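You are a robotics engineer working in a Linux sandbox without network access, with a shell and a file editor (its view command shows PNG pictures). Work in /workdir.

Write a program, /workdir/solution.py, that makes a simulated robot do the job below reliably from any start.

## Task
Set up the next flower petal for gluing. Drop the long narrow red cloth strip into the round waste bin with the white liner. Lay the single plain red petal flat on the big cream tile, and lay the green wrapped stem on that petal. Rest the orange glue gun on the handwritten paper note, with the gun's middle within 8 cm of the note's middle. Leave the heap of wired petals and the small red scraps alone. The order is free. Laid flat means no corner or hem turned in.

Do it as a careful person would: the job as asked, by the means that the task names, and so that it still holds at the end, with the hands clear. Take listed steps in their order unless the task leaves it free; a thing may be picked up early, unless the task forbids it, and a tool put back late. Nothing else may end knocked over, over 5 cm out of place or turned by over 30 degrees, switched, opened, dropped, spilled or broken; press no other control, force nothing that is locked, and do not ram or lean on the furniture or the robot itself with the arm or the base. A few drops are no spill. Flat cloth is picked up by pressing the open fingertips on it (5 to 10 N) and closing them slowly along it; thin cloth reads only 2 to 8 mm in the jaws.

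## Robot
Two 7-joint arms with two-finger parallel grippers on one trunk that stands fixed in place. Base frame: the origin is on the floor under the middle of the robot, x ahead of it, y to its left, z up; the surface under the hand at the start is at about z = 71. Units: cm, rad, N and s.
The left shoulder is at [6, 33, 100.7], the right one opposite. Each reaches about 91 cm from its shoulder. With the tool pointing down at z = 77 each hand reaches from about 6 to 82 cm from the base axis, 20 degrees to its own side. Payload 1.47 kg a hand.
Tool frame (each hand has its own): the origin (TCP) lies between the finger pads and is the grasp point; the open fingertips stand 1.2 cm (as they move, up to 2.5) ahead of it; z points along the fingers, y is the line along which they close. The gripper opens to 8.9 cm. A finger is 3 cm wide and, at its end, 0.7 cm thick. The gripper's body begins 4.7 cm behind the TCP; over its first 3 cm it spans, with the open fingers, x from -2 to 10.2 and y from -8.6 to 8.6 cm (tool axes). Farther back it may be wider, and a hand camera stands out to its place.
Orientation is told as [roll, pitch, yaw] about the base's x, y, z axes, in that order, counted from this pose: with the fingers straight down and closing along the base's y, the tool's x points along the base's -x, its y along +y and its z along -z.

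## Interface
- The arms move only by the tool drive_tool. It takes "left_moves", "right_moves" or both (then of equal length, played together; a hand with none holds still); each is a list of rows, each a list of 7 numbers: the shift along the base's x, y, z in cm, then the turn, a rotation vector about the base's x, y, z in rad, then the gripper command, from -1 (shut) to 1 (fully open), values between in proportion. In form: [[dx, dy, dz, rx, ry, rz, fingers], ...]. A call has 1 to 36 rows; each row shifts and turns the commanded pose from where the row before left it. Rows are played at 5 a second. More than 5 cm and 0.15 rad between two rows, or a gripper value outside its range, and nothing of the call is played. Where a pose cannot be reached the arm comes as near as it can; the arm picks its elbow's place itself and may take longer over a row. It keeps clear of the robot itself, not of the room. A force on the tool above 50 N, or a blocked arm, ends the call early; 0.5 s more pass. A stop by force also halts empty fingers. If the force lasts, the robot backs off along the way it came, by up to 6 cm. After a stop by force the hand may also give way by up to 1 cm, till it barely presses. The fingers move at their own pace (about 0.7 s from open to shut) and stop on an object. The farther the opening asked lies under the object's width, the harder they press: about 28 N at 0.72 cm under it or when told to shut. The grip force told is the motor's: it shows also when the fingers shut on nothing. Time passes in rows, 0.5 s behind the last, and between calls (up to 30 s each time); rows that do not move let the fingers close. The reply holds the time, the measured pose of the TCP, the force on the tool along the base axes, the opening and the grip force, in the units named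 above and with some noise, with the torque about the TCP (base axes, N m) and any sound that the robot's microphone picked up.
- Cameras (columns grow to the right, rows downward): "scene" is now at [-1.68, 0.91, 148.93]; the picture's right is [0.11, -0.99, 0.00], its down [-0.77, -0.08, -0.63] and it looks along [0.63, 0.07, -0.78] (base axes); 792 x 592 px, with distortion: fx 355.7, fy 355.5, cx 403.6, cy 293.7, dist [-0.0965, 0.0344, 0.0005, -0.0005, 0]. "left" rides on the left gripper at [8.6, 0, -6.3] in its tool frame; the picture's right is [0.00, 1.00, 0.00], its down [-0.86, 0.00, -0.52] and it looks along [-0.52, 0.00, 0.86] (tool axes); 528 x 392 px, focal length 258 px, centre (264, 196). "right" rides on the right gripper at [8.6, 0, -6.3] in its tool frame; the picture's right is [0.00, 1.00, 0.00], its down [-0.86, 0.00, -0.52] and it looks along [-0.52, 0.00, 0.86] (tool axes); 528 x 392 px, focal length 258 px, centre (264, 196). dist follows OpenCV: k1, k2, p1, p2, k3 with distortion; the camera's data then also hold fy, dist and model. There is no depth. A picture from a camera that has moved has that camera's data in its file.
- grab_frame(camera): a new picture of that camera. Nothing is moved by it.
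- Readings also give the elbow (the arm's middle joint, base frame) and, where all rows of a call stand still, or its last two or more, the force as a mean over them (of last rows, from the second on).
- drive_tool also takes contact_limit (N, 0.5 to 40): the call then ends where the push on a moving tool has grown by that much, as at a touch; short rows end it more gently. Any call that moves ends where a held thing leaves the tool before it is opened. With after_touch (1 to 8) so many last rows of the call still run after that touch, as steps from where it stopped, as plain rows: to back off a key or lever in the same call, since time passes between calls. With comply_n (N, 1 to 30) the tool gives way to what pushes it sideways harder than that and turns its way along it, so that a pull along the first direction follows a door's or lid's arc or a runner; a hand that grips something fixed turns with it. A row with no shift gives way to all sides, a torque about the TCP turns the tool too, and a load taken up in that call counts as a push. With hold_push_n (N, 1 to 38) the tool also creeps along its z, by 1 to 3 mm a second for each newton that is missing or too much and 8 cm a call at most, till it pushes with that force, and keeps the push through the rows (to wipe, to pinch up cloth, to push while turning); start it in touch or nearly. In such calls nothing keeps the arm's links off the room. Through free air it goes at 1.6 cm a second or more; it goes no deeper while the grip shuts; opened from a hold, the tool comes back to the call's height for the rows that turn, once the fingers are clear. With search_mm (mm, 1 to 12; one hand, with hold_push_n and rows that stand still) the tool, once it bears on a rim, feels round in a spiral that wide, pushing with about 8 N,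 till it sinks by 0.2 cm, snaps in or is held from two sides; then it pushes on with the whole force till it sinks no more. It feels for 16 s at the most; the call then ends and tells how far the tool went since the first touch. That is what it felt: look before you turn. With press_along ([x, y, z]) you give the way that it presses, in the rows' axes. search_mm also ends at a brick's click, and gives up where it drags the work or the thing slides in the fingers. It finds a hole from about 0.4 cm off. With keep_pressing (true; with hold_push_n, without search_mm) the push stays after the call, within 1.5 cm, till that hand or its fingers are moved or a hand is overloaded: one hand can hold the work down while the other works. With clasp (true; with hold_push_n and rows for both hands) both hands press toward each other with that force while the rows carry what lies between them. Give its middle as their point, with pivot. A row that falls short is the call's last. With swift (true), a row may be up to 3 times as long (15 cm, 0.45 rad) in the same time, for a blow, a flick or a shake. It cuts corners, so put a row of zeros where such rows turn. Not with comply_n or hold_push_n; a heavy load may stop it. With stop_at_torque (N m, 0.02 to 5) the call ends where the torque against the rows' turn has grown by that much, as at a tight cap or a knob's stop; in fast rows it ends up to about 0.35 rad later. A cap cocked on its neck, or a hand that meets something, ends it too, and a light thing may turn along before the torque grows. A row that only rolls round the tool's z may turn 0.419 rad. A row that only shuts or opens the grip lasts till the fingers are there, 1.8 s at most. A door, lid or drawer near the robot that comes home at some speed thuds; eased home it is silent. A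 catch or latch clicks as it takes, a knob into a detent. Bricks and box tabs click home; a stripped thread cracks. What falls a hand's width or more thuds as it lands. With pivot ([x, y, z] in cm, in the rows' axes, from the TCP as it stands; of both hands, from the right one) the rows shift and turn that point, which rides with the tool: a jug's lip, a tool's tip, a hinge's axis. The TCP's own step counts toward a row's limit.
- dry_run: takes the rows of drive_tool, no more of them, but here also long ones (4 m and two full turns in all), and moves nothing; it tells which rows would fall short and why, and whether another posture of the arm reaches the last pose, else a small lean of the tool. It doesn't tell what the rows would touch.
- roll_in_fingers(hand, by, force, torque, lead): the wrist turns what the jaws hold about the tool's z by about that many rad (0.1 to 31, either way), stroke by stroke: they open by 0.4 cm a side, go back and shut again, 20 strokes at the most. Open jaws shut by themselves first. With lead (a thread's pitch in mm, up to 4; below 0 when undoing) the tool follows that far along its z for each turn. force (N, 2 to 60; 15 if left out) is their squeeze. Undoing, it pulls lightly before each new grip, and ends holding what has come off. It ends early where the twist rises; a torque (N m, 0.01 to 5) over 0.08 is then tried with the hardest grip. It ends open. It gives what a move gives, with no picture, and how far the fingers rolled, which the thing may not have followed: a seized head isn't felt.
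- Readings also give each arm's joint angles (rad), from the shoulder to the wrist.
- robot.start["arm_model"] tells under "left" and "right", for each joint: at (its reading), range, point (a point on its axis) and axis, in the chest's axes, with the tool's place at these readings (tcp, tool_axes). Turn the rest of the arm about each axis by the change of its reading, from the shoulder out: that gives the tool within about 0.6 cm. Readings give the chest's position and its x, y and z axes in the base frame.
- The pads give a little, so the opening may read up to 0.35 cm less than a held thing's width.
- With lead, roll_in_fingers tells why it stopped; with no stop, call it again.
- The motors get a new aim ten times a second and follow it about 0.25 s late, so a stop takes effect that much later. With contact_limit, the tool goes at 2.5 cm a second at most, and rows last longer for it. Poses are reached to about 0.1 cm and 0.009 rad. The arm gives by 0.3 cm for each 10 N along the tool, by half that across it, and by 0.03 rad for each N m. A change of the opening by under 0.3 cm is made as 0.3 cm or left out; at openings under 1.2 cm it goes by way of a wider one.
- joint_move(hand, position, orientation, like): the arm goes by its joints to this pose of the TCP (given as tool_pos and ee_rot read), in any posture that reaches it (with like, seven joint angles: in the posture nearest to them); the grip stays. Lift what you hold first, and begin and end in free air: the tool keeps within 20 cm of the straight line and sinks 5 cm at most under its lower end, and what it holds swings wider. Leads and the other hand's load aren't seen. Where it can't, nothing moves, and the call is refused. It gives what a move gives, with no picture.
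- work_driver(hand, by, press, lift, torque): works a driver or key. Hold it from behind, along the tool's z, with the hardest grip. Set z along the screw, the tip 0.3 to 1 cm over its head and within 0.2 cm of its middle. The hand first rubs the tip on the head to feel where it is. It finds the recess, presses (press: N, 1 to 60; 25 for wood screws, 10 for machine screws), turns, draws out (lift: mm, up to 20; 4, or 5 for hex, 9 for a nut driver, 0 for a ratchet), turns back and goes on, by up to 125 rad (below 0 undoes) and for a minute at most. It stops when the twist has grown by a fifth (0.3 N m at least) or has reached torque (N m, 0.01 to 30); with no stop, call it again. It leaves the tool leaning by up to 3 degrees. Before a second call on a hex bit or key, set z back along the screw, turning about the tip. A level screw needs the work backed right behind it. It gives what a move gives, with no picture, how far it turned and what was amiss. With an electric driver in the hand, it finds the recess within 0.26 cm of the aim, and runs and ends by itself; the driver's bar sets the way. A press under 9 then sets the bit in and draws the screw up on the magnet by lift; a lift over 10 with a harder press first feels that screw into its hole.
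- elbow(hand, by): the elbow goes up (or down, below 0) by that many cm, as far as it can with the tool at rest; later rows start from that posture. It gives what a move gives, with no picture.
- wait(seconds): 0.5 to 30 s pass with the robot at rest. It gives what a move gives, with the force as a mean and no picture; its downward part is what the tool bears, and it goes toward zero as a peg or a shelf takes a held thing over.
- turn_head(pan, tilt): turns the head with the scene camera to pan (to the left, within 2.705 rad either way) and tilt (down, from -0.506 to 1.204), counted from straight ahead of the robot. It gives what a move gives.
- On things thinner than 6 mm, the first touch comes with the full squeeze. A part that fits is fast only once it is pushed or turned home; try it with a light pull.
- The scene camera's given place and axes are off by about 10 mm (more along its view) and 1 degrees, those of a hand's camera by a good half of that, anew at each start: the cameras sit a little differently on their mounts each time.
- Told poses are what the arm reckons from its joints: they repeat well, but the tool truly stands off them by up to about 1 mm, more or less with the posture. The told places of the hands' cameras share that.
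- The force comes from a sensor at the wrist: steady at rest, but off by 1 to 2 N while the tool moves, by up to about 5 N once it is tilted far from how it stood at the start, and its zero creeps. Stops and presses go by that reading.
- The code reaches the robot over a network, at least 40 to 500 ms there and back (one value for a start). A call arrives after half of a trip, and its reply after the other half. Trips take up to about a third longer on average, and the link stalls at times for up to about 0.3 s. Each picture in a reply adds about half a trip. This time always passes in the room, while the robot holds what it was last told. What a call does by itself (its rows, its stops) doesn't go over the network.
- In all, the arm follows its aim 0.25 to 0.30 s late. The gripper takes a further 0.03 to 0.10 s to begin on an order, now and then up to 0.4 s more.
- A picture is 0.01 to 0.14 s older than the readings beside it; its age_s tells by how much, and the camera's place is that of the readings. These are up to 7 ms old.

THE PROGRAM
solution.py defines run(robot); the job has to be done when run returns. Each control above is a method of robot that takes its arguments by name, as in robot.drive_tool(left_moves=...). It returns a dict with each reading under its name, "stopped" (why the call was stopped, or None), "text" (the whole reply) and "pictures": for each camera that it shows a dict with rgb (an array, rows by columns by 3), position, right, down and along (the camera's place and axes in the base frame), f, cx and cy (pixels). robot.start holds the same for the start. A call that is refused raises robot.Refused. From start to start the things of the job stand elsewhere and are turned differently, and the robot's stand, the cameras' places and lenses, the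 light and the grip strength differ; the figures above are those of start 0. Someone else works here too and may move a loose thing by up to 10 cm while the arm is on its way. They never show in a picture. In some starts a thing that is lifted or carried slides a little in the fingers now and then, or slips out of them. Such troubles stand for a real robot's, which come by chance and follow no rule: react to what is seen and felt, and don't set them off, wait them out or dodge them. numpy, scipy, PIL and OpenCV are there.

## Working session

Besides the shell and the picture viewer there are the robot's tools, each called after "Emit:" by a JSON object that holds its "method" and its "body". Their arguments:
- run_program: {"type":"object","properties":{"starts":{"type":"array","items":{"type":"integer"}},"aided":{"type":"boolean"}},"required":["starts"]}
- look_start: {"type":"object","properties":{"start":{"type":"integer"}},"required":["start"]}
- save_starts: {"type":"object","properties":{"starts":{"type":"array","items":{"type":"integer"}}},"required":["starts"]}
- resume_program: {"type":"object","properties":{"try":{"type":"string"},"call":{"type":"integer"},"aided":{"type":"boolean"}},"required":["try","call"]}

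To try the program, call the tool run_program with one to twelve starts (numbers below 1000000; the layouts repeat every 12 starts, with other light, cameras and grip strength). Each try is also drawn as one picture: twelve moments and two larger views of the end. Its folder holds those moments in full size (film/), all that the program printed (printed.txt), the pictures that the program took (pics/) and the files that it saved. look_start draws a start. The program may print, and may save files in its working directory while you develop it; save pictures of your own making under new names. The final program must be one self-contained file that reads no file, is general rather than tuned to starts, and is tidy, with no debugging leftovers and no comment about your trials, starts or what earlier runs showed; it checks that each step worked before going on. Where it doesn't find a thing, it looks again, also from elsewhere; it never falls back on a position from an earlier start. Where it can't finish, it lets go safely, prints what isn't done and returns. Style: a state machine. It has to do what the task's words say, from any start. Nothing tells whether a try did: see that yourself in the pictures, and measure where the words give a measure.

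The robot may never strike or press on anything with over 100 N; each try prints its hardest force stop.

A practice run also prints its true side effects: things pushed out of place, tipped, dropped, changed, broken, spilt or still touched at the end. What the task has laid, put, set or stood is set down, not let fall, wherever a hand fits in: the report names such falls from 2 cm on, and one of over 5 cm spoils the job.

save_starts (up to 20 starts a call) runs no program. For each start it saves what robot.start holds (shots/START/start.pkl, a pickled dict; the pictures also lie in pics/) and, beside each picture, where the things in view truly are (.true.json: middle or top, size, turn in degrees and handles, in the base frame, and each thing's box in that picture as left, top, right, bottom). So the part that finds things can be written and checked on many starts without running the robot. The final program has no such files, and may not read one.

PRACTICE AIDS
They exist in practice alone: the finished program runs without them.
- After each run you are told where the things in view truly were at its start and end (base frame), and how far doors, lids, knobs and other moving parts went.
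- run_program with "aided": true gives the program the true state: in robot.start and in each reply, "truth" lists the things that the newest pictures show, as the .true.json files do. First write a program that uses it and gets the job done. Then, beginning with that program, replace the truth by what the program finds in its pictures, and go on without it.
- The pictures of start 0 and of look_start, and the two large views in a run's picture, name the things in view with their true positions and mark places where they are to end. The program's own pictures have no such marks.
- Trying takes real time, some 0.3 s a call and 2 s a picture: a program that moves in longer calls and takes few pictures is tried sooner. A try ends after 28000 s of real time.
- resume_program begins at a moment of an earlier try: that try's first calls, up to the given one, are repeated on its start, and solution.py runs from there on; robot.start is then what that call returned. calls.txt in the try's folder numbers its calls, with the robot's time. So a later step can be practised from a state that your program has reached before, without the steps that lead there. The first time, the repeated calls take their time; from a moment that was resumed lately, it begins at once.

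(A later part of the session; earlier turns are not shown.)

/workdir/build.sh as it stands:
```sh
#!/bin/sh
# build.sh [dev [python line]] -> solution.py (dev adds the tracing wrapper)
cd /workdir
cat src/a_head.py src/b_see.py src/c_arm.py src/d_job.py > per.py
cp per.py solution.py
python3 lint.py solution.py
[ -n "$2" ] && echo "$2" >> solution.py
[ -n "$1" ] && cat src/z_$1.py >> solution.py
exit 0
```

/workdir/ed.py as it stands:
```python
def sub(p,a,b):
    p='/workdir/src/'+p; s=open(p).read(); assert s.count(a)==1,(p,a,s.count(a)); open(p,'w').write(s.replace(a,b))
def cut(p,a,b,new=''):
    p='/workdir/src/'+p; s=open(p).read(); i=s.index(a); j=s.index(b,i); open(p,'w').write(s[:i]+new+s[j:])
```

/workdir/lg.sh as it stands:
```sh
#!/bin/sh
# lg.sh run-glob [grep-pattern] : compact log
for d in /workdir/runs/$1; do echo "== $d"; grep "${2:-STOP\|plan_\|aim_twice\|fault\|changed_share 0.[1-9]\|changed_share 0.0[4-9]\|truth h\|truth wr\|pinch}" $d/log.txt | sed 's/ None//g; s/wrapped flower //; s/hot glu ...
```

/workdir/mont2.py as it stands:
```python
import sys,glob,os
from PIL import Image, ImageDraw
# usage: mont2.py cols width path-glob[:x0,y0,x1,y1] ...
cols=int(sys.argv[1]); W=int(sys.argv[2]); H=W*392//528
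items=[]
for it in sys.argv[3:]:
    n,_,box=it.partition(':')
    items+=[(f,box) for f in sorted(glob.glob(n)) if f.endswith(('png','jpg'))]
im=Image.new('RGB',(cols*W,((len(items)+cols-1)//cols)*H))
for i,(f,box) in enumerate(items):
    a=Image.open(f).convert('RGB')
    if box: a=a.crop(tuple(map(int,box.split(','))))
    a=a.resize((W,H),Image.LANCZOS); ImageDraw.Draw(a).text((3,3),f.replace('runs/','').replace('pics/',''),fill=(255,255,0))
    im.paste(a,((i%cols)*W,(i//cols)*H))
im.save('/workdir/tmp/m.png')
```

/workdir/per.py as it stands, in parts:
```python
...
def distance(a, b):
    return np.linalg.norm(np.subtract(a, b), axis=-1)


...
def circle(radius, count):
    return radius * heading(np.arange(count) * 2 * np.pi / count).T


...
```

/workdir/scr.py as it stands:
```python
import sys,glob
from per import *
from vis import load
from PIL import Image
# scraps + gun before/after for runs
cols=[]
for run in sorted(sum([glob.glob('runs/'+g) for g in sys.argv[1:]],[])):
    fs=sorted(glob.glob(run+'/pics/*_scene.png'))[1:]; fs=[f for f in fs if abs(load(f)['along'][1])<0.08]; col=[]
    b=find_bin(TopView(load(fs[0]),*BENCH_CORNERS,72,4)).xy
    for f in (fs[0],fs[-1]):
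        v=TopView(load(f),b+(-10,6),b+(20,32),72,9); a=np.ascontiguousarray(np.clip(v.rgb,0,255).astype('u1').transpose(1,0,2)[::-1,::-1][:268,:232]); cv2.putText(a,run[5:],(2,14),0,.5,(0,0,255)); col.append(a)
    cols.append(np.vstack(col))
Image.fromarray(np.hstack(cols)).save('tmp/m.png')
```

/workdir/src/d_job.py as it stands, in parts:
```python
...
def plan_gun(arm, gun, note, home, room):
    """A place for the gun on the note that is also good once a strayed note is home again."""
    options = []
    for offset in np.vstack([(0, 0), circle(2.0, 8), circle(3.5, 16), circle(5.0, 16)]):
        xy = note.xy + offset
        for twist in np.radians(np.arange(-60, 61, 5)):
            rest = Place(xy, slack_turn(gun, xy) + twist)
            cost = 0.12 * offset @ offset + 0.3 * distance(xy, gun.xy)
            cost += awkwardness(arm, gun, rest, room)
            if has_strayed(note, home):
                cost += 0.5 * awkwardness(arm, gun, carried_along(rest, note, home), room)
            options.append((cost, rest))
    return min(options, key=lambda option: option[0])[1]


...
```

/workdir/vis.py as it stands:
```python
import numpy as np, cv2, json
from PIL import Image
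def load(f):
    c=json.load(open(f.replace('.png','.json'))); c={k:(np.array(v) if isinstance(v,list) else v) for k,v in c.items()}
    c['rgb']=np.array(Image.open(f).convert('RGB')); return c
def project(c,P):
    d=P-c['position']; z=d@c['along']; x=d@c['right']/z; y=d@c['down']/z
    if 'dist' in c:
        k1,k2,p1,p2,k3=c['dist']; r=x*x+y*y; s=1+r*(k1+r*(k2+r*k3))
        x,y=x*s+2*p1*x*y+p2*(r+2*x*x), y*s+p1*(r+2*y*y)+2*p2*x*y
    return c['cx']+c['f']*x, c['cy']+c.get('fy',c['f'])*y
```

Emit:
{"method": "run_program", "body": {"starts": [0,3,6,10], "aided": true}}

```text
start 0: the program ran to its end; ended at 95 s after 36 calls; force stops 0; side effects: none; picture: runs/033_start0/film.png
truly, at the start (base frame, cm): cloth strip middle [69.1, 18.3, 72.9], its own corners [[77.2, 21.2, 72.9], [60.6, 16.8, 72.8], [61.0, 15.4, 72.7], [77.6, 19.7, 72.8]], 100% lying open; waste bin middle [61.2, -24.2, 61.8], turned -90.0 degrees; plain petal middle [30.9, 35.0, 71.2], its own corners [[24.2, 39.7, 71.0], [21.7, 32.0, 71.0], [35.8, 28.3, 71.0], [38.0, 39.8, 71.0]], 100% lying open; work tile top [73.8, 27.0, 72.7], turned -90.0 degrees; wrapped flower stem middle [35.2, 15.1, 72.0], turned 149.0 degrees; hot glue gun middle [36.1, -5.3, 72.3], turned -66.0 degrees; handwritten note middle [31.0, -25.0, 71.0], its own corners [[22.5, -15.5, 71.0], [24.4, -34.5, 71.0], [39.7, -35.6, 71.0], [37.7, -14.5, 71.0]], 100% lying open; glue gun switch middle [35.5, -0.9, 73.7], turned to 12.0 degrees (shut -12.0, open 12.0); glue gun trigger middle [34.5, -4.6, 72.3], turned to -0.0 degrees (shut 0.0, open 22.0); cloth offcut middle [62.9, -10.9, 72.1], its own corners [[61.1, -11.6, 72.0], [64.6, -11.2, 72.0], [64.7, -10.1, 72.0], [61.2, -10.5, 72.0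]], 100% lying open; cloth offcut middle [62.2, -4.2, 72.1], its own corners [[61.1, -5.8, 72.0], [63.4, -4.2, 72.1], [63.3, -2.7, 72.0], [61.0, -4.3, 72.0]], 100% lying open; cloth offcut middle [62.5, -2.1, 72.1], its own corners [[61.0, -2.9, 72.0], [63.8, -2.5, 72.1], [63.9, -1.2, 72.0], [61.1, -1.7, 72.0]], 100% lying open; cloth offcut middle [64.3, -7.4, 72.1], its own corners [[63.7, -8.3, 72.0], [65.9, -7.5, 72.1], [65.0, -6.5, 72.1], [62.8, -7.3, 72.0]], 100% lying open; cloth offcut middle [64.3, -5.1, 72.1], its own corners [[63.1, -5.3, 72.1], [65.6, -6.5, 72.2], [65.5, -4.9, 72.2], [63.0, -3.7, 72.0]], 100% lying open; cloth offcut middle [65.8, -5.1, 72.2], its own corners [[64.5, -5.7, 72.2], [66.7, -5.7, 72.2], [67.2, -4.5, 72.2], [65.0, -4.5, 72.2]], 100% lying open; glue stick in the gun middle [26.5, 5.8, 72.3], slid to 0.0 (shut 0.0, open 9.0)
truly, at the end (base frame, cm): cloth strip middle [69.1, 18.3, 72.9], its own corners [[77.2, 21.2, 72.9], [60.6, 16.8, 72.8], [61.0, 15.4, 72.7], [77.6, 19.7, 72.8]], 100% lying open; waste bin middle [61.2, -24.2, 61.8], turned -90.0 degrees; plain petal middle [30.9, 35.0, 71.2], its own corners [[24.2, 39.7, 71.0], [21.7, 32.0, 71.0], [35.8, 28.3, 71.0], [38.0, 39.8, 71.0]], 100% lying open; work tile top [73.8, 27.0, 72.7], turned -90.0 degrees; wrapped flower stem middle [34.9, 14.8, 72.0], turned 146.0 degrees; hot glue gun middle [35.4, -22.8, 72.3], turned -63.0 degrees; handwritten note middle [31.0, -25.0, 71.0], its own corners [[22.5, -15.5, 71.0], [24.5, -34.5, 71.0], [39.7, -35.6, 71.0], [37.7, -14.5, 71.0]], 100% lying open; glue gun trigger middle [33.7, -22.2, 72.4], turned to -0.0 degrees (shut 0.0, open 22.0); glue gun switch middle [34.5, -18.4, 73.7], turned to 12.0 degrees (shut -12.0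, open 12.0); stem wire middle [60.3, 48.2, 72.1], turned -4.0 degrees; stem wire middle [60.0, 49.1, 72.1], turned -5.0 degrees; stem wire middle [60.3, 48.8, 72.1], turned -5.0 degrees; stem wire middle [59.0, 50.6, 72.1], turned -7.0 degrees; stem wire middle [58.9, 50.9, 72.1], turned -7.0 degrees; stem wire middle [61.1, 47.9, 72.1], turned -4.0 degrees; stem wire middle [60.0, 50.0, 72.1], turned -6.0 degrees
truly, parts that move: glue gun switch turns from -12 (shut) to 12 (open) degrees: 12 at the start, 12 to 12 on the way, 12 at the end; glue gun trigger turns from 0 (shut) to 22 (open) degrees: -0 at the start, -0 to -0 on the way, -0 at the end; glue stick in the gun slides from 0 (shut) to 90 (open) mm: 0 at the start, 0 to 0 on the way, 0 at the end
NOT DONE: drop the strip into the bin
NOT DONE: lay the petal flat on the tile
NOT DONE: lay the stem on the petal
Done: rest the glue gun on the note

start 3: the program ran to its end; ended at 93 s after 36 calls; force stops 0; side effects: none; picture: runs/033_start3/film.png
truly, at the start (base frame, cm): cloth strip middle [69.1, 8.2, 72.9], its own corners [[77.2, 11.2, 72.9], [60.6, 6.8, 72.8], [61.0, 5.4, 72.7], [77.6, 9.7, 72.8]], 100% lying open; waste bin middle [61.2, -34.2, 61.8], turned -90.0 degrees; plain petal middle [30.9, 25.0, 71.2], its own corners [[24.2, 29.7, 71.0], [21.7, 22.0, 71.0], [35.8, 18.3, 71.0], [38.0, 29.8, 71.0]], 100% lying open; work tile top [73.8, 17.0, 72.7], turned -90.0 degrees; wrapped flower stem middle [24.0, -12.1, 72.0], turned 64.0 degrees; hot glue gun middle [41.2, -6.8, 72.3], turned -109.0 degrees; handwritten note middle [31.0, -35.0, 71.0], its own corners [[22.4, -25.5, 71.0], [24.4, -44.5, 71.0], [39.7, -45.6, 71.0], [37.7, -24.5, 71.0]],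 100% lying open; cloth offcut middle [62.9, -20.9, 72.1], its own corners [[61.1, -21.7, 72.0], [64.6, -21.2, 72.0], [64.7, -20.1, 72.0], [61.2, -20.5, 72.0]], 100% lying open; glue gun cord middle [65.5, -11.1, 73.9]; cloth offcut middle [64.3, -17.4, 72.1], its own corners [[63.6, -18.3, 72.0], [65.9, -17.5, 72.1], [65.0, -16.5, 72.1], [62.8, -17.4, 72.0]], 100% lying open; cloth offcut middle [62.2, -14.2, 72.1], its own corners [[61.1, -15.8, 72.0], [63.4, -14.2, 72.1], [63.3, -12.7, 72.0], [61.0, -14.3, 72.0]], 100% lying open; cloth offcut middle [64.3, -15.1, 72.1], its own corners [[63.1, -15.4, 72.1], [65.6, -16.5, 72.2], [65.5, -14.9, 72.2], [63.0, -13.7, 72.0]], 100% lying open; cloth offcut middle [66.0, -16.6, 72.1], its own corners [[66.1, -17.9, 72.0], [67.2, -15.6, 72.1], [65.9, -15.3, 72.1], [64.8, -17.6, 72.0]], 100% lying open; cloth offcut middle [65.8, -15.1, 72.2], its own corners [[64.5, -15.7, 72.2], [66.7, -15.7, 72.2], [67.2, -14.5, 72.2], [65.0, -14.5, 72.2]], 100% lying open; cloth offcut middle [62.5, -12.1, 72.1], its own corners [[61.0, -12.9, 72.0], [63.8, -12.5, 72.1], [63.9, -11.2, 72.0], [61.1, -11.7, 72.0]], 100% lying open; cloth offcut middle [65.2, -13.0, 72.1], its own corners [[64.0, -14.3, 72.0], [66.7, -13.0, 72.0], [66.4, -11.7, 72.0], [63.7, -13.0, 72.0]], 100% lying open
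truly, at the end (base frame, cm): cloth strip middle [69.1, 8.2, 72.9], its own corners [[77.2, 11.2, 72.9], [60.6, 6.8, 72.8], [61.0, 5.4, 72.7], [77.6, 9.7, 72.8]], 100% lying open; waste bin middle [61.2, -34.2, 61.8], turned -90.0 degrees; plain petal middle [30.9, 25.0, 71.2], its own corners [[24.2, 29.7, 71.0], [21.7, 22.0, 71.0], [35.8, 18.3, 71.0], [38.0, 29.8, 71.0]], 100% lying open; work tile top [73.8, 17.0, 72.7], turned -90.0 degrees; wrapped flower stem middle [24.0, -12.1, 72.0], turned 64.0 degrees; hot glue gun middle [33.6, -34.4, 72.3], turned -90.0 degrees; handwritten note middle [31.0, -35.0, 71.0], its own corners [[22.4, -25.5, 71.0], [24.5, -44.5, 71.0], [39.7, -45.6, 71.0], [37.7, -24.5, 71.0]], 100% lying open; glue gun switch middle [34.8, -30.1, 73.7], turned to 12.0 degrees (shut -12.0, open 12.0); glue gun trigger middle [32.4, -33.1, 72.4], turned to -0.0 degrees (shut 0.0, open 22.0); stem wire middle [58.9, 40.9, 72.1], turned -7.0 degrees; stem wire middle [59.0, 40.6, 72.1], turned -7.0 degrees; stem wire middle [59.2, 41.2, 72.1], turned -7.0 degrees; stem wire middle [60.0, 39.1, 72.1], turned -5.0 degrees; stem wire middle [60.0, 40.3, 72.1], turned -7.0 degrees; stem wire middle [60.0, 40.0, 72.1], turned -6.0 degrees; stem wire middle [60.3, 38.8, 72.1], turned -5.0 degrees
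truly, parts that move: glue gun switch turns from -12 (shut) to 12 (open) degrees: 12 at the start, 12 to 12 on the way, 12 at the end; glue gun trigger turns from 0 (shut) to 22 (open) degrees: -0 at the start, -0 to -0 on the way, -0 at the end; glue stick in the gun slides from 0 (shut) to 90 (open) mm: 0 at the start, 0 to 0 on the way, 0 at the end
NOT DONE: drop the strip into the bin
NOT DONE: lay the petal flat on the tile
NOT DONE: lay the stem on the petal
Done: rest the glue gun on the note

start 6: the program ran to its end; ended at 89 s after 36 calls; force stops 0; side effects: none; picture: runs/033_start6/film.png
truly, at the start (base frame, cm): cloth strip middle [79.1, 13.2, 72.9], its own corners [[87.2, 16.2, 72.9], [70.6, 11.8, 72.8], [71.0, 10.4, 72.7], [87.6, 14.7, 72.8]], 100% lying open; waste bin middle [71.2, -29.2, 61.8], turned -90.0 degrees; plain petal middle [40.9, 30.0, 71.2], its own corners [[34.2, 34.7, 71.0], [31.7, 27.0, 71.0], [45.8, 23.3, 71.0], [48.0, 34.8, 71.0]], 100% lying open; work tile top [83.8, 22.0, 72.7], turned -90.0 degrees; wrapped flower stem middle [38.3, 8.8, 72.0], turned -155.0 degrees; hot glue gun middle [45.0, -11.1, 72.3], turned -19.0 degrees; handwritten note middle [41.0, -30.0, 71.0], its own corners [[32.4, -20.5, 71.0], [34.4, -39.5, 71.0], [49.7, -40.6, 71.0], [47.7, -19.5, 71.0]], 100% lying open; glue gun switch middle [41.3, -8.6, 73.7], turned to 12.0 degrees (shut -12.0, open 12.0); glue gun trigger middle [43.4, -11.9, 72.3], turned to -0.0 degrees (shut 0.0, open 22.0); glue stick in the gun middle [30.3, -10.8, 72.3], slid to 0.0 (shut 0.0, open 9.0); stem wire middle [70.3, 43.2, 72.1], turned -4.0 degrees; stem wire middle [70.0, 44.1, 72.1], turned -5.0 degrees; stem wire middle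 [70.3, 43.8, 72.1], turned -5.0 degrees; stem wire middle [69.0, 45.6, 72.1], turned -7.0 degrees; stem wire middle [71.1, 43.5, 72.1], turned -4.0 degrees; stem wire middle [68.9, 45.9, 72.1], turned -7.0 degrees
truly, at the end (base frame, cm): cloth strip middle [79.1, 13.2, 72.9], its own corners [[87.2, 16.2, 72.9], [70.6, 11.8, 72.8], [71.0, 10.4, 72.7], [87.6, 14.7, 72.8]], 100% lying open; waste bin middle [71.2, -29.2, 61.8], turned -90.0 degrees; plain petal middle [40.9, 30.0, 71.2], its own corners [[34.2, 34.7, 71.0], [31.7, 27.0, 71.0], [45.8, 23.3, 71.0], [48.0, 34.8, 71.0]], 100% lying open; work tile top [83.8, 22.0, 72.7], turned -90.0 degrees; wrapped flower stem middle [38.3, 8.8, 72.0], turned -155.0 degrees; hot glue gun middle [43.2, -29.8, 72.3], turned -5.0 degrees; handwritten note middle [41.0, -30.0, 71.0], its own corners [[32.5, -20.5, 71.0], [34.4, -39.5, 71.0], [49.7, -40.6, 71.0], [47.7, -19.5, 71.0]], 100% lying open; glue gun switch middle [39.0, -28.3, 73.7], turned to 12.0 degrees (shut -12.0, open 12.0); glue gun trigger middle [41.8, -30.9, 72.4], turned to -0.0 degrees (shut 0.0, open 22.0); glue stick in the gun middle [28.9, -33.0, 72.4], slid to 0.0 (shut 0.0, open 9.0); stem wire middle [68.9, 45.9, 72.1], turned -7.0 degrees; stem wire middle [69.0, 45.6, 72.1], turned -7.0 degrees; stem wire middle [69.2, 46.2, 72.1], turned -7.0 degrees; stem wire middle [70.0, 44.1, 72.1], turned -5.0 degrees; stem wire middle [70.3, 43.2, 72.1], turned -4.0 degrees; stem wire middle [70.3, 43.8, 72.1], turned -5.0 degrees
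truly, parts that move: glue gun switch turns from -12 (shut) to 12 (open) degrees: 12 at the start, 12 to 12 on the way, 12 at the end; glue gun trigger turns from 0 (shut) to 22 (open) degrees: -0 at the start, -0 to -0 on the way, -0 at the end; glue stick in the gun slides from 0 (shut) to 90 (open) mm: 0 at the start, 0 to 0 on the way, 0 at the end
NOT DONE: drop the strip into the bin
NOT DONE: lay the petal flat on the tile
NOT DONE: lay the stem on the petal
Done: rest the glue gun on the note

start 10: the program ran to its end; ended at 98 s after 36 calls; force stops 0; side effects: none; picture: runs/033_start10/film.png
truly, at the start (base frame, cm): cloth strip middle [69.1, 13.2, 72.9], its own corners [[77.2, 16.2, 72.9], [60.6, 11.8, 72.8], [61.0, 10.4, 72.7], [77.6, 14.7, 72.8]], 100% lying open; waste bin middle [61.2, -29.2, 61.8], turned -90.0 degrees; plain petal middle [30.9, 30.0, 71.2], its own corners [[24.2, 34.7, 71.0], [21.7, 27.0, 71.0], [35.8, 23.3, 71.0], [38.0, 34.8, 71.0]], 100% lying open; work tile top [73.8, 22.0, 72.7], turned -90.0 degrees; wrapped flower stem middle [36.7, 11.4, 72.0], turned -121.0 degrees; hot glue gun middle [31.1, -7.2, 72.3], turned 87.0 degrees; handwritten note middle [31.0, -30.0, 71.0], its own corners [[22.4, -20.5, 71.0], [24.4, -39.5, 71.0], [39.7, -40.6, 71.0], [37.7, -19.5, 71.0]], 100% lying open; glue gun cord middle [52.7, -4.1, 74.0]; glue stick in the gun middle [34.8, -21.4, 72.3], slid to 0.0 (shut 0.0, open 9.0); glue gun switch middle [29.7, -11.4, 73.7], turned to 12.0 degrees (shut -12.0, open 12.0); glue gun trigger middle [32.2, -8.6, 72.3], turned to -0.0 degrees (shut 0.0, open 22.0); stem wire middle [60.3, 43.2, 72.1], turned -4.0 degrees; stem wire middle [61.1, 42.9, 72.1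], turned -4.0 degrees; stem wire middle [60.3, 43.8, 72.1], turned -5.0 degrees; stem wire middle [60.0, 44.1, 72.1], turned -5.0 degrees; stem wire middle [61.1, 43.5, 72.1], turned -4.0 degrees
truly, at the end (base frame, cm): cloth strip middle [69.1, 13.2, 72.9], its own corners [[77.2, 16.2, 72.9], [60.6, 11.8, 72.8], [61.0, 10.4, 72.7], [77.6, 14.7, 72.8]], 100% lying open; waste bin middle [61.2, -29.2, 61.8], turned -90.0 degrees; plain petal middle [30.9, 30.0, 71.2], its own corners [[24.2, 34.7, 71.0], [21.7, 27.0, 71.0], [35.8, 23.3, 71.0], [38.0, 34.8, 71.0]], 100% lying open; work tile top [73.8, 22.0, 72.7], turned -90.0 degrees; wrapped flower stem middle [36.7, 11.4, 72.0], turned -121.0 degrees; hot glue gun middle [32.7, -28.3, 72.3], turned 101.0 degrees; handwritten note middle [30.7, -29.6, 71.0], its own corners [[22.4, -19.9, 71.0], [23.9, -39.0, 71.0], [39.2, -40.4, 71.0], [37.7, -19.3, 71.0]], 100% lying open; glue stick in the gun middle [39.7, -41.2, 72.4], slid to 0.0 (shut 0.0, open 9.0); glue gun switch middle [32.4, -32.8, 73.7], turned to 12.0 degrees (shut -12.0, open 12.0); glue gun trigger middle [34.1, -29.4, 72.4], turned to -0.0 degrees (shut 0.0, open 22.0); stem wire middle [59.0, 45.6, 72.1], turned -7.0 degrees; stem wire middle [58.9, 45.9, 72.1], turned -7.0 degrees; stem wire middle [60.0, 44.1, 72.1], turned -5.0 degrees; stem wire middle [60.3, 43.2, 72.1], turned -4.0 degrees; stem wire middle [59.2, 46.2, 72.1], turned -7.0 degrees; stem wire middle [60.3, 43.8, 72.1], turned -5.0 degrees
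truly, parts that move: glue stick in the gun slides from 0 (shut) to 90 (open) mm: 0 at the start, 0 to 0 on the way, 0 at the end; glue gun switch turns from -12 (shut) to 12 (open) degrees: 12 at the start, 12 to 12 on the way, 12 at the end; glue gun trigger turns from 0 (shut) to 22 (open) degrees: -0 at the start, -0 to -0 on the way, -0 at the end
NOT DONE: drop the strip into the bin
NOT DONE: lay the petal flat on the tile
NOT DONE: lay the stem on the petal
Done: rest the glue gun on the note
```

```bash
cd /workdir && ./lg.sh '033*' 'plan_gun'; python3 scr.py '033*' && cp tmp/m.png tmp/m1.png && python3 mont2.py 4 232 $(for r in runs/033*; do echo $(ls $r/pics/*_scene.png | tail -1):300,150,620,450; done) && python3 -c "
from PIL import Image
a=Image.open('tmp/m1.png'); b=Image.open('tmp/m.png'); c=Image.new('RGB',(a.width,a.height+b.height)); c.paste(a,(0,0)); c.paste(b,(0,a.height)); c.save('tmp/m.png')"
```

```text
== /workdir/runs/033_start0
13 plan_gun stray[0.0,0.0] 0 [35.6,-22.6] off[4.6,1.9] swing3 tip[20.7,-4.1]
== /workdir/runs/033_start10
13 plan_gun stray[0.0,0.0] 0 [32.4,-28.4] off[1.4,1.4] swing15 tip[42.0,-50.1]
== /workdir/runs/033_start3
13 plan_gun stray[0.0,0.0] 0 [33.3,-34.4] off[2.0,0.0] swing19 tip[28.4,-11.3]
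== /workdir/runs/033_start6
13 plan_gun stray[0.0,0.0] 0 [43.1,-29.5] off[2.0,0.0] swing15 tip[19.7,-32.7]
```

View /workdir/tmp/m.png

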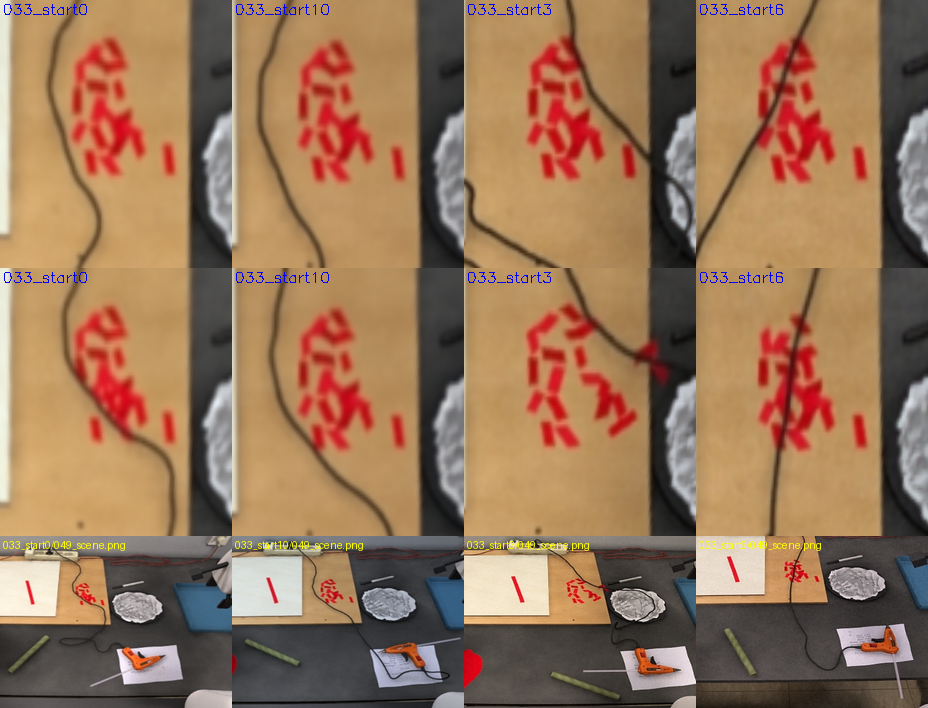

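```bash
cd /workdir; python3 - <<'E'
from ed import sub
sub('d_job.py','''            cost = 0.12 * offset @ offset + 0.3 * distance(xy, gun.xy)
''','''            cost = 0.08 * offset @ offset + 0.7 * abs(xy[1] - gun.xy[1])    # spare the cord's swing
''')
sub('d_job.py','circle(2.0, 8), circle(3.5, 16), circle(5.0, 16)]','circle(2.0, 8), circle(3.5, 16), circle(5.0, 24)]')
E
./build.sh dev '_SKIP=("strip","petal","stem"); _UNWIND=25'
```

```text
unused local contour in __init__
unused globals []
unused methods []
long lines []
```

Emit:
{"method": "run_program", "body": {"starts": [3,6,10], "aided": true}}

```text
start 3: the program ran to its end; ended at 78 s after 32 calls; force stops 0; side effects: none; picture: runs/034_start3/film.png
truly, at the start (base frame, cm): cloth strip middle [69.1, 8.2, 72.9], its own corners [[77.2, 11.2, 72.9], [60.6, 6.8, 72.8], [61.0, 5.4, 72.7], [77.6, 9.7, 72.8]], 100% lying open; waste bin middle [61.2, -34.2, 61.8], turned -90.0 degrees; plain petal middle [30.9, 25.0, 71.2], its own corners [[24.2, 29.7, 71.0], [21.7, 22.0, 71.0], [35.8, 18.3, 71.0], [38.0, 29.8, 71.0]], 100% lying open; work tile top [73.8, 17.0, 72.7], turned -90.0 degrees; wrapped flower stem middle [24.0, -12.1, 72.0], turned 64.0 degrees; hot glue gun middle [41.2, -6.8, 72.3], turned -109.0 degrees; handwritten note middle [31.0, -35.0, 71.0], its own corners [[22.4, -25.5, 71.0], [24.4, -44.5, 71.0], [39.7, -45.6, 71.0], [37.7, -24.5, 71.0]], 100% lying open; cloth offcut middle [62.9, -20.9, 72.1], its own corners [[61.1, -21.7, 72.0], [64.6, -21.2, 72.0], [64.7, -20.1, 72.0], [61.2, -20.5, 72.0]], 100% lying open; glue gun cord middle [65.5, -11.1, 73.9]; cloth offcut middle [64.3, -17.4, 72.1], its own corners [[63.6, -18.3, 72.0], [65.9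, -17.5, 72.1], [65.0, -16.5, 72.1], [62.8, -17.4, 72.0]], 100% lying open; cloth offcut middle [62.2, -14.2, 72.1], its own corners [[61.1, -15.8, 72.0], [63.4, -14.2, 72.1], [63.3, -12.7, 72.0], [61.0, -14.3, 72.0]], 100% lying open; cloth offcut middle [64.3, -15.1, 72.1], its own corners [[63.1, -15.4, 72.1], [65.6, -16.5, 72.2], [65.5, -14.9, 72.2], [63.0, -13.7, 72.0]], 100% lying open; cloth offcut middle [66.0, -16.6, 72.1], its own corners [[66.1, -17.9, 72.0], [67.2, -15.6, 72.1], [65.9, -15.3, 72.1], [64.8, -17.6, 72.0]], 100% lying open; cloth offcut middle [65.8, -15.1, 72.2], its own corners [[64.5, -15.7, 72.2], [66.7, -15.7, 72.2], [67.2, -14.5, 72.2], [65.0, -14.5, 72.2]], 100% lying open; cloth offcut middle [62.5, -12.1, 72.1], its own corners [[61.0, -12.9, 72.0], [63.8, -12.5, 72.1], [63.9, -11.2, 72.0], [61.1, -11.7, 72.0]], 100% lying open; cloth offcut middle [65.2, -13.0, 72.1], its own corners [[64.0, -14.3, 72.0], [66.7, -13.0, 72.0], [66.4, -11.7, 72.0], [63.7, -13.0, 72.0]], 100% lying open
truly, at the end (base frame, cm): cloth strip middle [69.1, 8.2, 72.9], its own corners [[77.2, 11.2, 72.9], [60.6, 6.8, 72.8], [61.0, 5.4, 72.7], [77.6, 9.7, 72.8]], 100% lying open; waste bin middle [61.2, -34.2, 61.8], turned -90.0 degrees; plain petal middle [30.9, 25.0, 71.2], its own corners [[24.2, 29.7, 71.0], [21.7, 22.0, 71.0], [35.8, 18.3, 71.0], [38.0, 29.8, 71.0]], 100% lying open; work tile top [73.8, 17.0, 72.7], turned -90.0 degrees; wrapped flower stem middle [24.0, -12.1, 72.0], turned 64.0 degrees; hot glue gun middle [32.7, -29.4, 72.2], turned -68.0 degrees; handwritten note middle [31.0, -35.0, 71.0], its own corners [[22.4, -25.5, 71.0], [24.4, -44.5, 71.0], [39.7, -45.6, 71.0], [37.7, -24.5, 71.0]], 100% lying open; glue gun switch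 middle [32.2, -25.1, 73.8], turned to 12.0 degrees (shut -12.0, open 12.0); glue gun trigger middle [31.0, -28.7, 72.4], turned to -0.0 degrees (shut 0.0, open 22.0); stem wire middle [58.9, 40.9, 72.1], turned -7.0 degrees; stem wire middle [59.0, 40.6, 72.1], turned -7.0 degrees; stem wire middle [59.2, 41.2, 72.1], turned -7.0 degrees; stem wire middle [60.0, 39.1, 72.1], turned -5.0 degrees; stem wire middle [60.0, 40.3, 72.1], turned -7.0 degrees; stem wire middle [60.0, 40.0, 72.1], turned -6.0 degrees; stem wire middle [60.3, 38.8, 72.1], turned -5.0 degrees
truly, parts that move: glue gun switch turns from -12 (shut) to 12 (open) degrees: 12 at the start, 12 to 12 on the way, 12 at the end; glue gun trigger turns from 0 (shut) to 22 (open) degrees: -0 at the start, -0 to -0 on the way, -0 at the end; glue stick in the gun slides from 0 (shut) to 90 (open) mm: 0 at the start, 0 to 0 on the way, 0 at the end
NOT DONE: drop the strip into the bin
NOT DONE: lay the petal flat on the tile
NOT DONE: lay the stem on the petal
Done: rest the glue gun on the note

start 6: the program ran to its end; ended at 75 s after 32 calls; force stops 0; side effects: none; picture: runs/034_start6/film.png
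truly, at the start (base frame, cm): cloth strip middle [79.1, 13.2, 72.9], its own corners [[87.2, 16.2, 72.9], [70.6, 11.8, 72.8], [71.0, 10.4, 72.7], [87.6, 14.7, 72.8]], 100% lying open; waste bin middle [71.2, -29.2, 61.8], turned -90.0 degrees; plain petal middle [40.9, 30.0, 71.2], its own corners [[34.2, 34.7, 71.0], [31.7, 27.0, 71.0], [45.8, 23.3, 71.0], [48.0, 34.8, 71.0]], 100% lying open; work tile top [83.8, 22.0, 72.7], turned -90.0 degrees; wrapped flower stem middle [38.3, 8.8, 72.0], turned -155.0 degrees; hot glue gun middle [45.0, -11.1, 72.3], turned -19.0 degrees; handwritten note middle [41.0, -30.0, 71.0], its own corners [[32.4, -20.5, 71.0], [34.4, -39.5, 71.0], [49.7, -40.6, 71.0], [47.7, -19.5, 71.0]], 100% lying open; glue gun switch middle [41.3, -8.6, 73.7], turned to 12.0 degrees (shut -12.0, open 12.0); glue gun trigger middle [43.4, -11.9, 72.3], turned to -0.0 degrees (shut 0.0, open 22.0); glue stick in the gun middle [30.3, -10.8, 72.3], slid to 0.0 (shut 0.0, open 9.0); stem wire middle [70.3, 43.2, 72.1], turned -4.0 degrees; stem wire middle [70.0, 44.1, 72.1], turned -5.0 degrees; stem wire middle [70.3, 43.8, 72.1], turned -5.0 degrees; stem wire middle [69.0, 45.6, 72.1], turned -7.0 degrees; stem wire middle [71.1, 43.5, 72.1], turned -4.0 degrees; stem wire middle [68.9, 45.9, 72.1], turned -7.0 degrees
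truly, at the end (base frame, cm): cloth strip middle [79.1, 13.2, 72.9], its own corners [[87.2, 16.2, 72.9], [70.6, 11.8, 72.8], [71.0, 10.4, 72.7], [87.6, 14.7, 72.8]], 100% lying open; waste bin middle [71.2, -29.2, 61.8], turned -90.0 degrees; plain petal middle [40.9, 30.0, 71.2], its own corners [[34.2, 34.7, 71.0], [31.7, 27.0, 71.0], [45.8, 23.3, 71.0], [48.0, 34.8, 71.0]], 100% lying open; work tile top [83.8, 22.0, 72.7], turned -90.0 degrees; wrapped flower stem middle [38.3, 8.8, 72.0], turned -155.0 degrees; hot glue gun middle [41.5, -25.1, 72.3], turned 9.0 degrees; handwritten note middle [41.0, -30.0, 71.0], its own corners [[32.5, -20.5, 71.0], [34.4, -39.5, 71.0], [49.7, -40.6, 71.0], [47.7, -19.5, 71.0]], 100% lying open; glue gun switch middle [37.1, -24.7, 73.7], turned to 12.0 degrees (shut -12.0, open 12.0); glue gun trigger middle [40.4, -26.5, 72.4], turned to -0.0 degrees (shut 0.0, open 22.0); glue stick in the gun middle [28.4, -31.7, 72.4], slid to 0.0 (shut 0.0, open 9.0); stem wire middle [68.9, 45.9, 72.1], turned -7.0 degrees; stem wire middle [69.0, 45.6, 72.1], turned -7.0 degrees; stem wire middle [69.2, 46.2, 72.1], turned -7.0 degrees; stem wire middle [70.0, 44.1, 72.1], turned -5.0 degrees; stem wire middle [70.3, 43.2, 72.1], turned -4.0 degrees; stem wire middle [70.3, 43.8, 72.1], turned -5.0 degrees
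truly, parts that move: glue gun switch turns from -12 (shut) to 12 (open) degrees: 12 at the start, 12 to 12 on the way, 12 at the end; glue gun trigger turns from 0 (shut) to 22 (open) degrees: -0 at the start, -0 to -0 on the way, -0 at the end; glue stick in the gun slides from 0 (shut) to 90 (open) mm: 0 at the start, 0 to 0 on the way, 0 at the end
NOT DONE: drop the strip into the bin
NOT DONE: lay the petal flat on the tile
NOT DONE: lay the stem on the petal
Done: rest the glue gun on the note

start 10: the program ran to its end; ended at 83 s after 32 calls; force stops 0; side effects: none; picture: runs/034_start10/film.png
truly, at the start (base frame, cm): cloth strip middle [69.1, 13.2, 72.9], its own corners [[77.2, 16.2, 72.9], [60.6, 11.8, 72.8], [61.0, 10.4, 72.7], [77.6, 14.7, 72.8]], 100% lying open; waste bin middle [61.2, -29.2, 61.8], turned -90.0 degrees; plain petal middle [30.9, 30.0, 71.2], its own corners [[24.2, 34.7, 71.0], [21.7, 27.0, 71.0], [35.8, 23.3, 71.0], [38.0, 34.8, 71.0]], 100% lying open; work tile top [73.8, 22.0, 72.7], turned -90.0 degrees; wrapped flower stem middle [36.7, 11.4, 72.0], turned -121.0 degrees; hot glue gun middle [31.1, -7.2, 72.3], turned 87.0 degrees; handwritten note middle [31.0, -30.0, 71.0], its own corners [[22.4, -20.5, 71.0], [24.4, -39.5, 71.0], [39.7, -40.6, 71.0], [37.7, -19.5, 71.0]], 100% lying open; glue gun cord middle [52.7, -4.1, 74.0]; glue stick in the gun middle [34.8, -21.4, 72.3], slid to 0.0 (shut 0.0, open 9.0); glue gun switch middle [29.7, -11.4, 73.7], turned to 12.0 degrees (shut -12.0, open 12.0); glue gun trigger middle [32.2, -8.6, 72.3], turned to -0.0 degrees (shut 0.0, open 22.0); stem wire middle [60.3, 43.2, 72.1], turned -4.0 degrees; stem wire middle [61.1, 42.9, 72.1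], turned -4.0 degrees; stem wire middle [60.3, 43.8, 72.1], turned -5.0 degrees; stem wire middle [60.0, 44.1, 72.1], turned -5.0 degrees; stem wire middle [61.1, 43.5, 72.1], turned -4.0 degrees
truly, at the end (base frame, cm): cloth strip middle [69.1, 13.2, 72.9], its own corners [[77.2, 16.2, 72.9], [60.6, 11.8, 72.8], [61.0, 10.4, 72.7], [77.6, 14.7, 72.8]], 100% lying open; waste bin middle [61.2, -29.2, 61.8], turned -90.0 degrees; plain petal middle [30.9, 30.0, 71.2], its own corners [[24.2, 34.7, 71.0], [21.7, 27.0, 71.0], [35.8, 23.3, 71.0], [38.0, 34.8, 71.0]], 100% lying open; work tile top [73.8, 22.0, 72.7], turned -90.0 degrees; wrapped flower stem middle [36.7, 11.4, 72.0], turned -121.0 degrees; hot glue gun middle [31.2, -24.7, 72.3], turned 123.0 degrees; handwritten note middle [31.0, -30.0, 71.0], its own corners [[22.6, -20.3, 71.0], [24.4, -39.4, 71.0], [39.7, -40.6, 71.0], [37.8, -19.5, 71.0]], 100% lying open; glue stick in the gun middle [42.5, -34.1, 72.4], slid to 0.0 (shut 0.0, open 9.0); glue gun switch middle [32.6, -28.9, 73.7], turned to 12.0 degrees (shut -12.0, open 12.0); glue gun trigger middle [33.0, -25.1, 72.4], turned to -0.0 degrees (shut 0.0, open 22.0); stem wire middle [59.0, 45.6, 72.1], turned -7.0 degrees; stem wire middle [58.9, 45.9, 72.1], turned -7.0 degrees; stem wire middle [60.0, 44.1, 72.1], turned -5.0 degrees; stem wire middle [60.3, 43.2, 72.1], turned -4.0 degrees; stem wire middle [59.2, 46.2, 72.1], turned -7.0 degrees; stem wire middle [60.3, 43.8, 72.1], turned -5.0 degrees
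truly, parts that move: glue stick in the gun slides from 0 (shut) to 90 (open) mm: 0 at the start, 0 to 0 on the way, 0 at the end; glue gun switch turns from -12 (shut) to 12 (open) degrees: 12 at the start, 12 to 12 on the way, 12 at the end; glue gun trigger turns from 0 (shut) to 22 (open) degrees: -0 at the start, -0 to -0 on the way, -0 at the end
NOT DONE: drop the strip into the bin
NOT DONE: lay the petal flat on the tile
NOT DONE: lay the stem on the petal
Done: rest the glue gun on the note
```

```bash
cd /workdir && cat > scr.sh <<'E'
#!/bin/sh
cd /workdir; ./lg.sh "$1" 'plan_gun'; python3 scr.py "$1" && cp tmp/m.png tmp/m1.png && python3 mont2.py 6 232 $(for r in runs/$1; do echo $(ls $r/pics/*_scene.png | tail -1):300,150,620,450; done) && python3 -c "
from PIL import Image
a=Image.open('tmp/m1.png'); b=Image.open('tmp/m.png'); c=Image.new('RGB',(a.width,a.height+b.height)); c.paste(a,(0,0)); c.paste(b,(0,a.height)); c.save('tmp/m.png')"
E
chmod +x scr.sh; ./scr.sh '034*'
```

```text
== /workdir/runs/034_start10
13 plan_gun stray[0.0,0.0] 0 [31.0,-24.8] off[0.0,5.0] swing13 tip[48.0,-41.3]
== /workdir/runs/034_start3
13 plan_gun stray[0.0,0.0] 0 [32.6,-29.6] off[1.3,4.8] swing16 tip[19.5,-9.9]
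== /workdir/runs/034_start6
13 plan_gun stray[0.0,0.0] 0 [41.1,-24.5] off[0.0,5.0] swing10 tip[20.3,-35.8]
```

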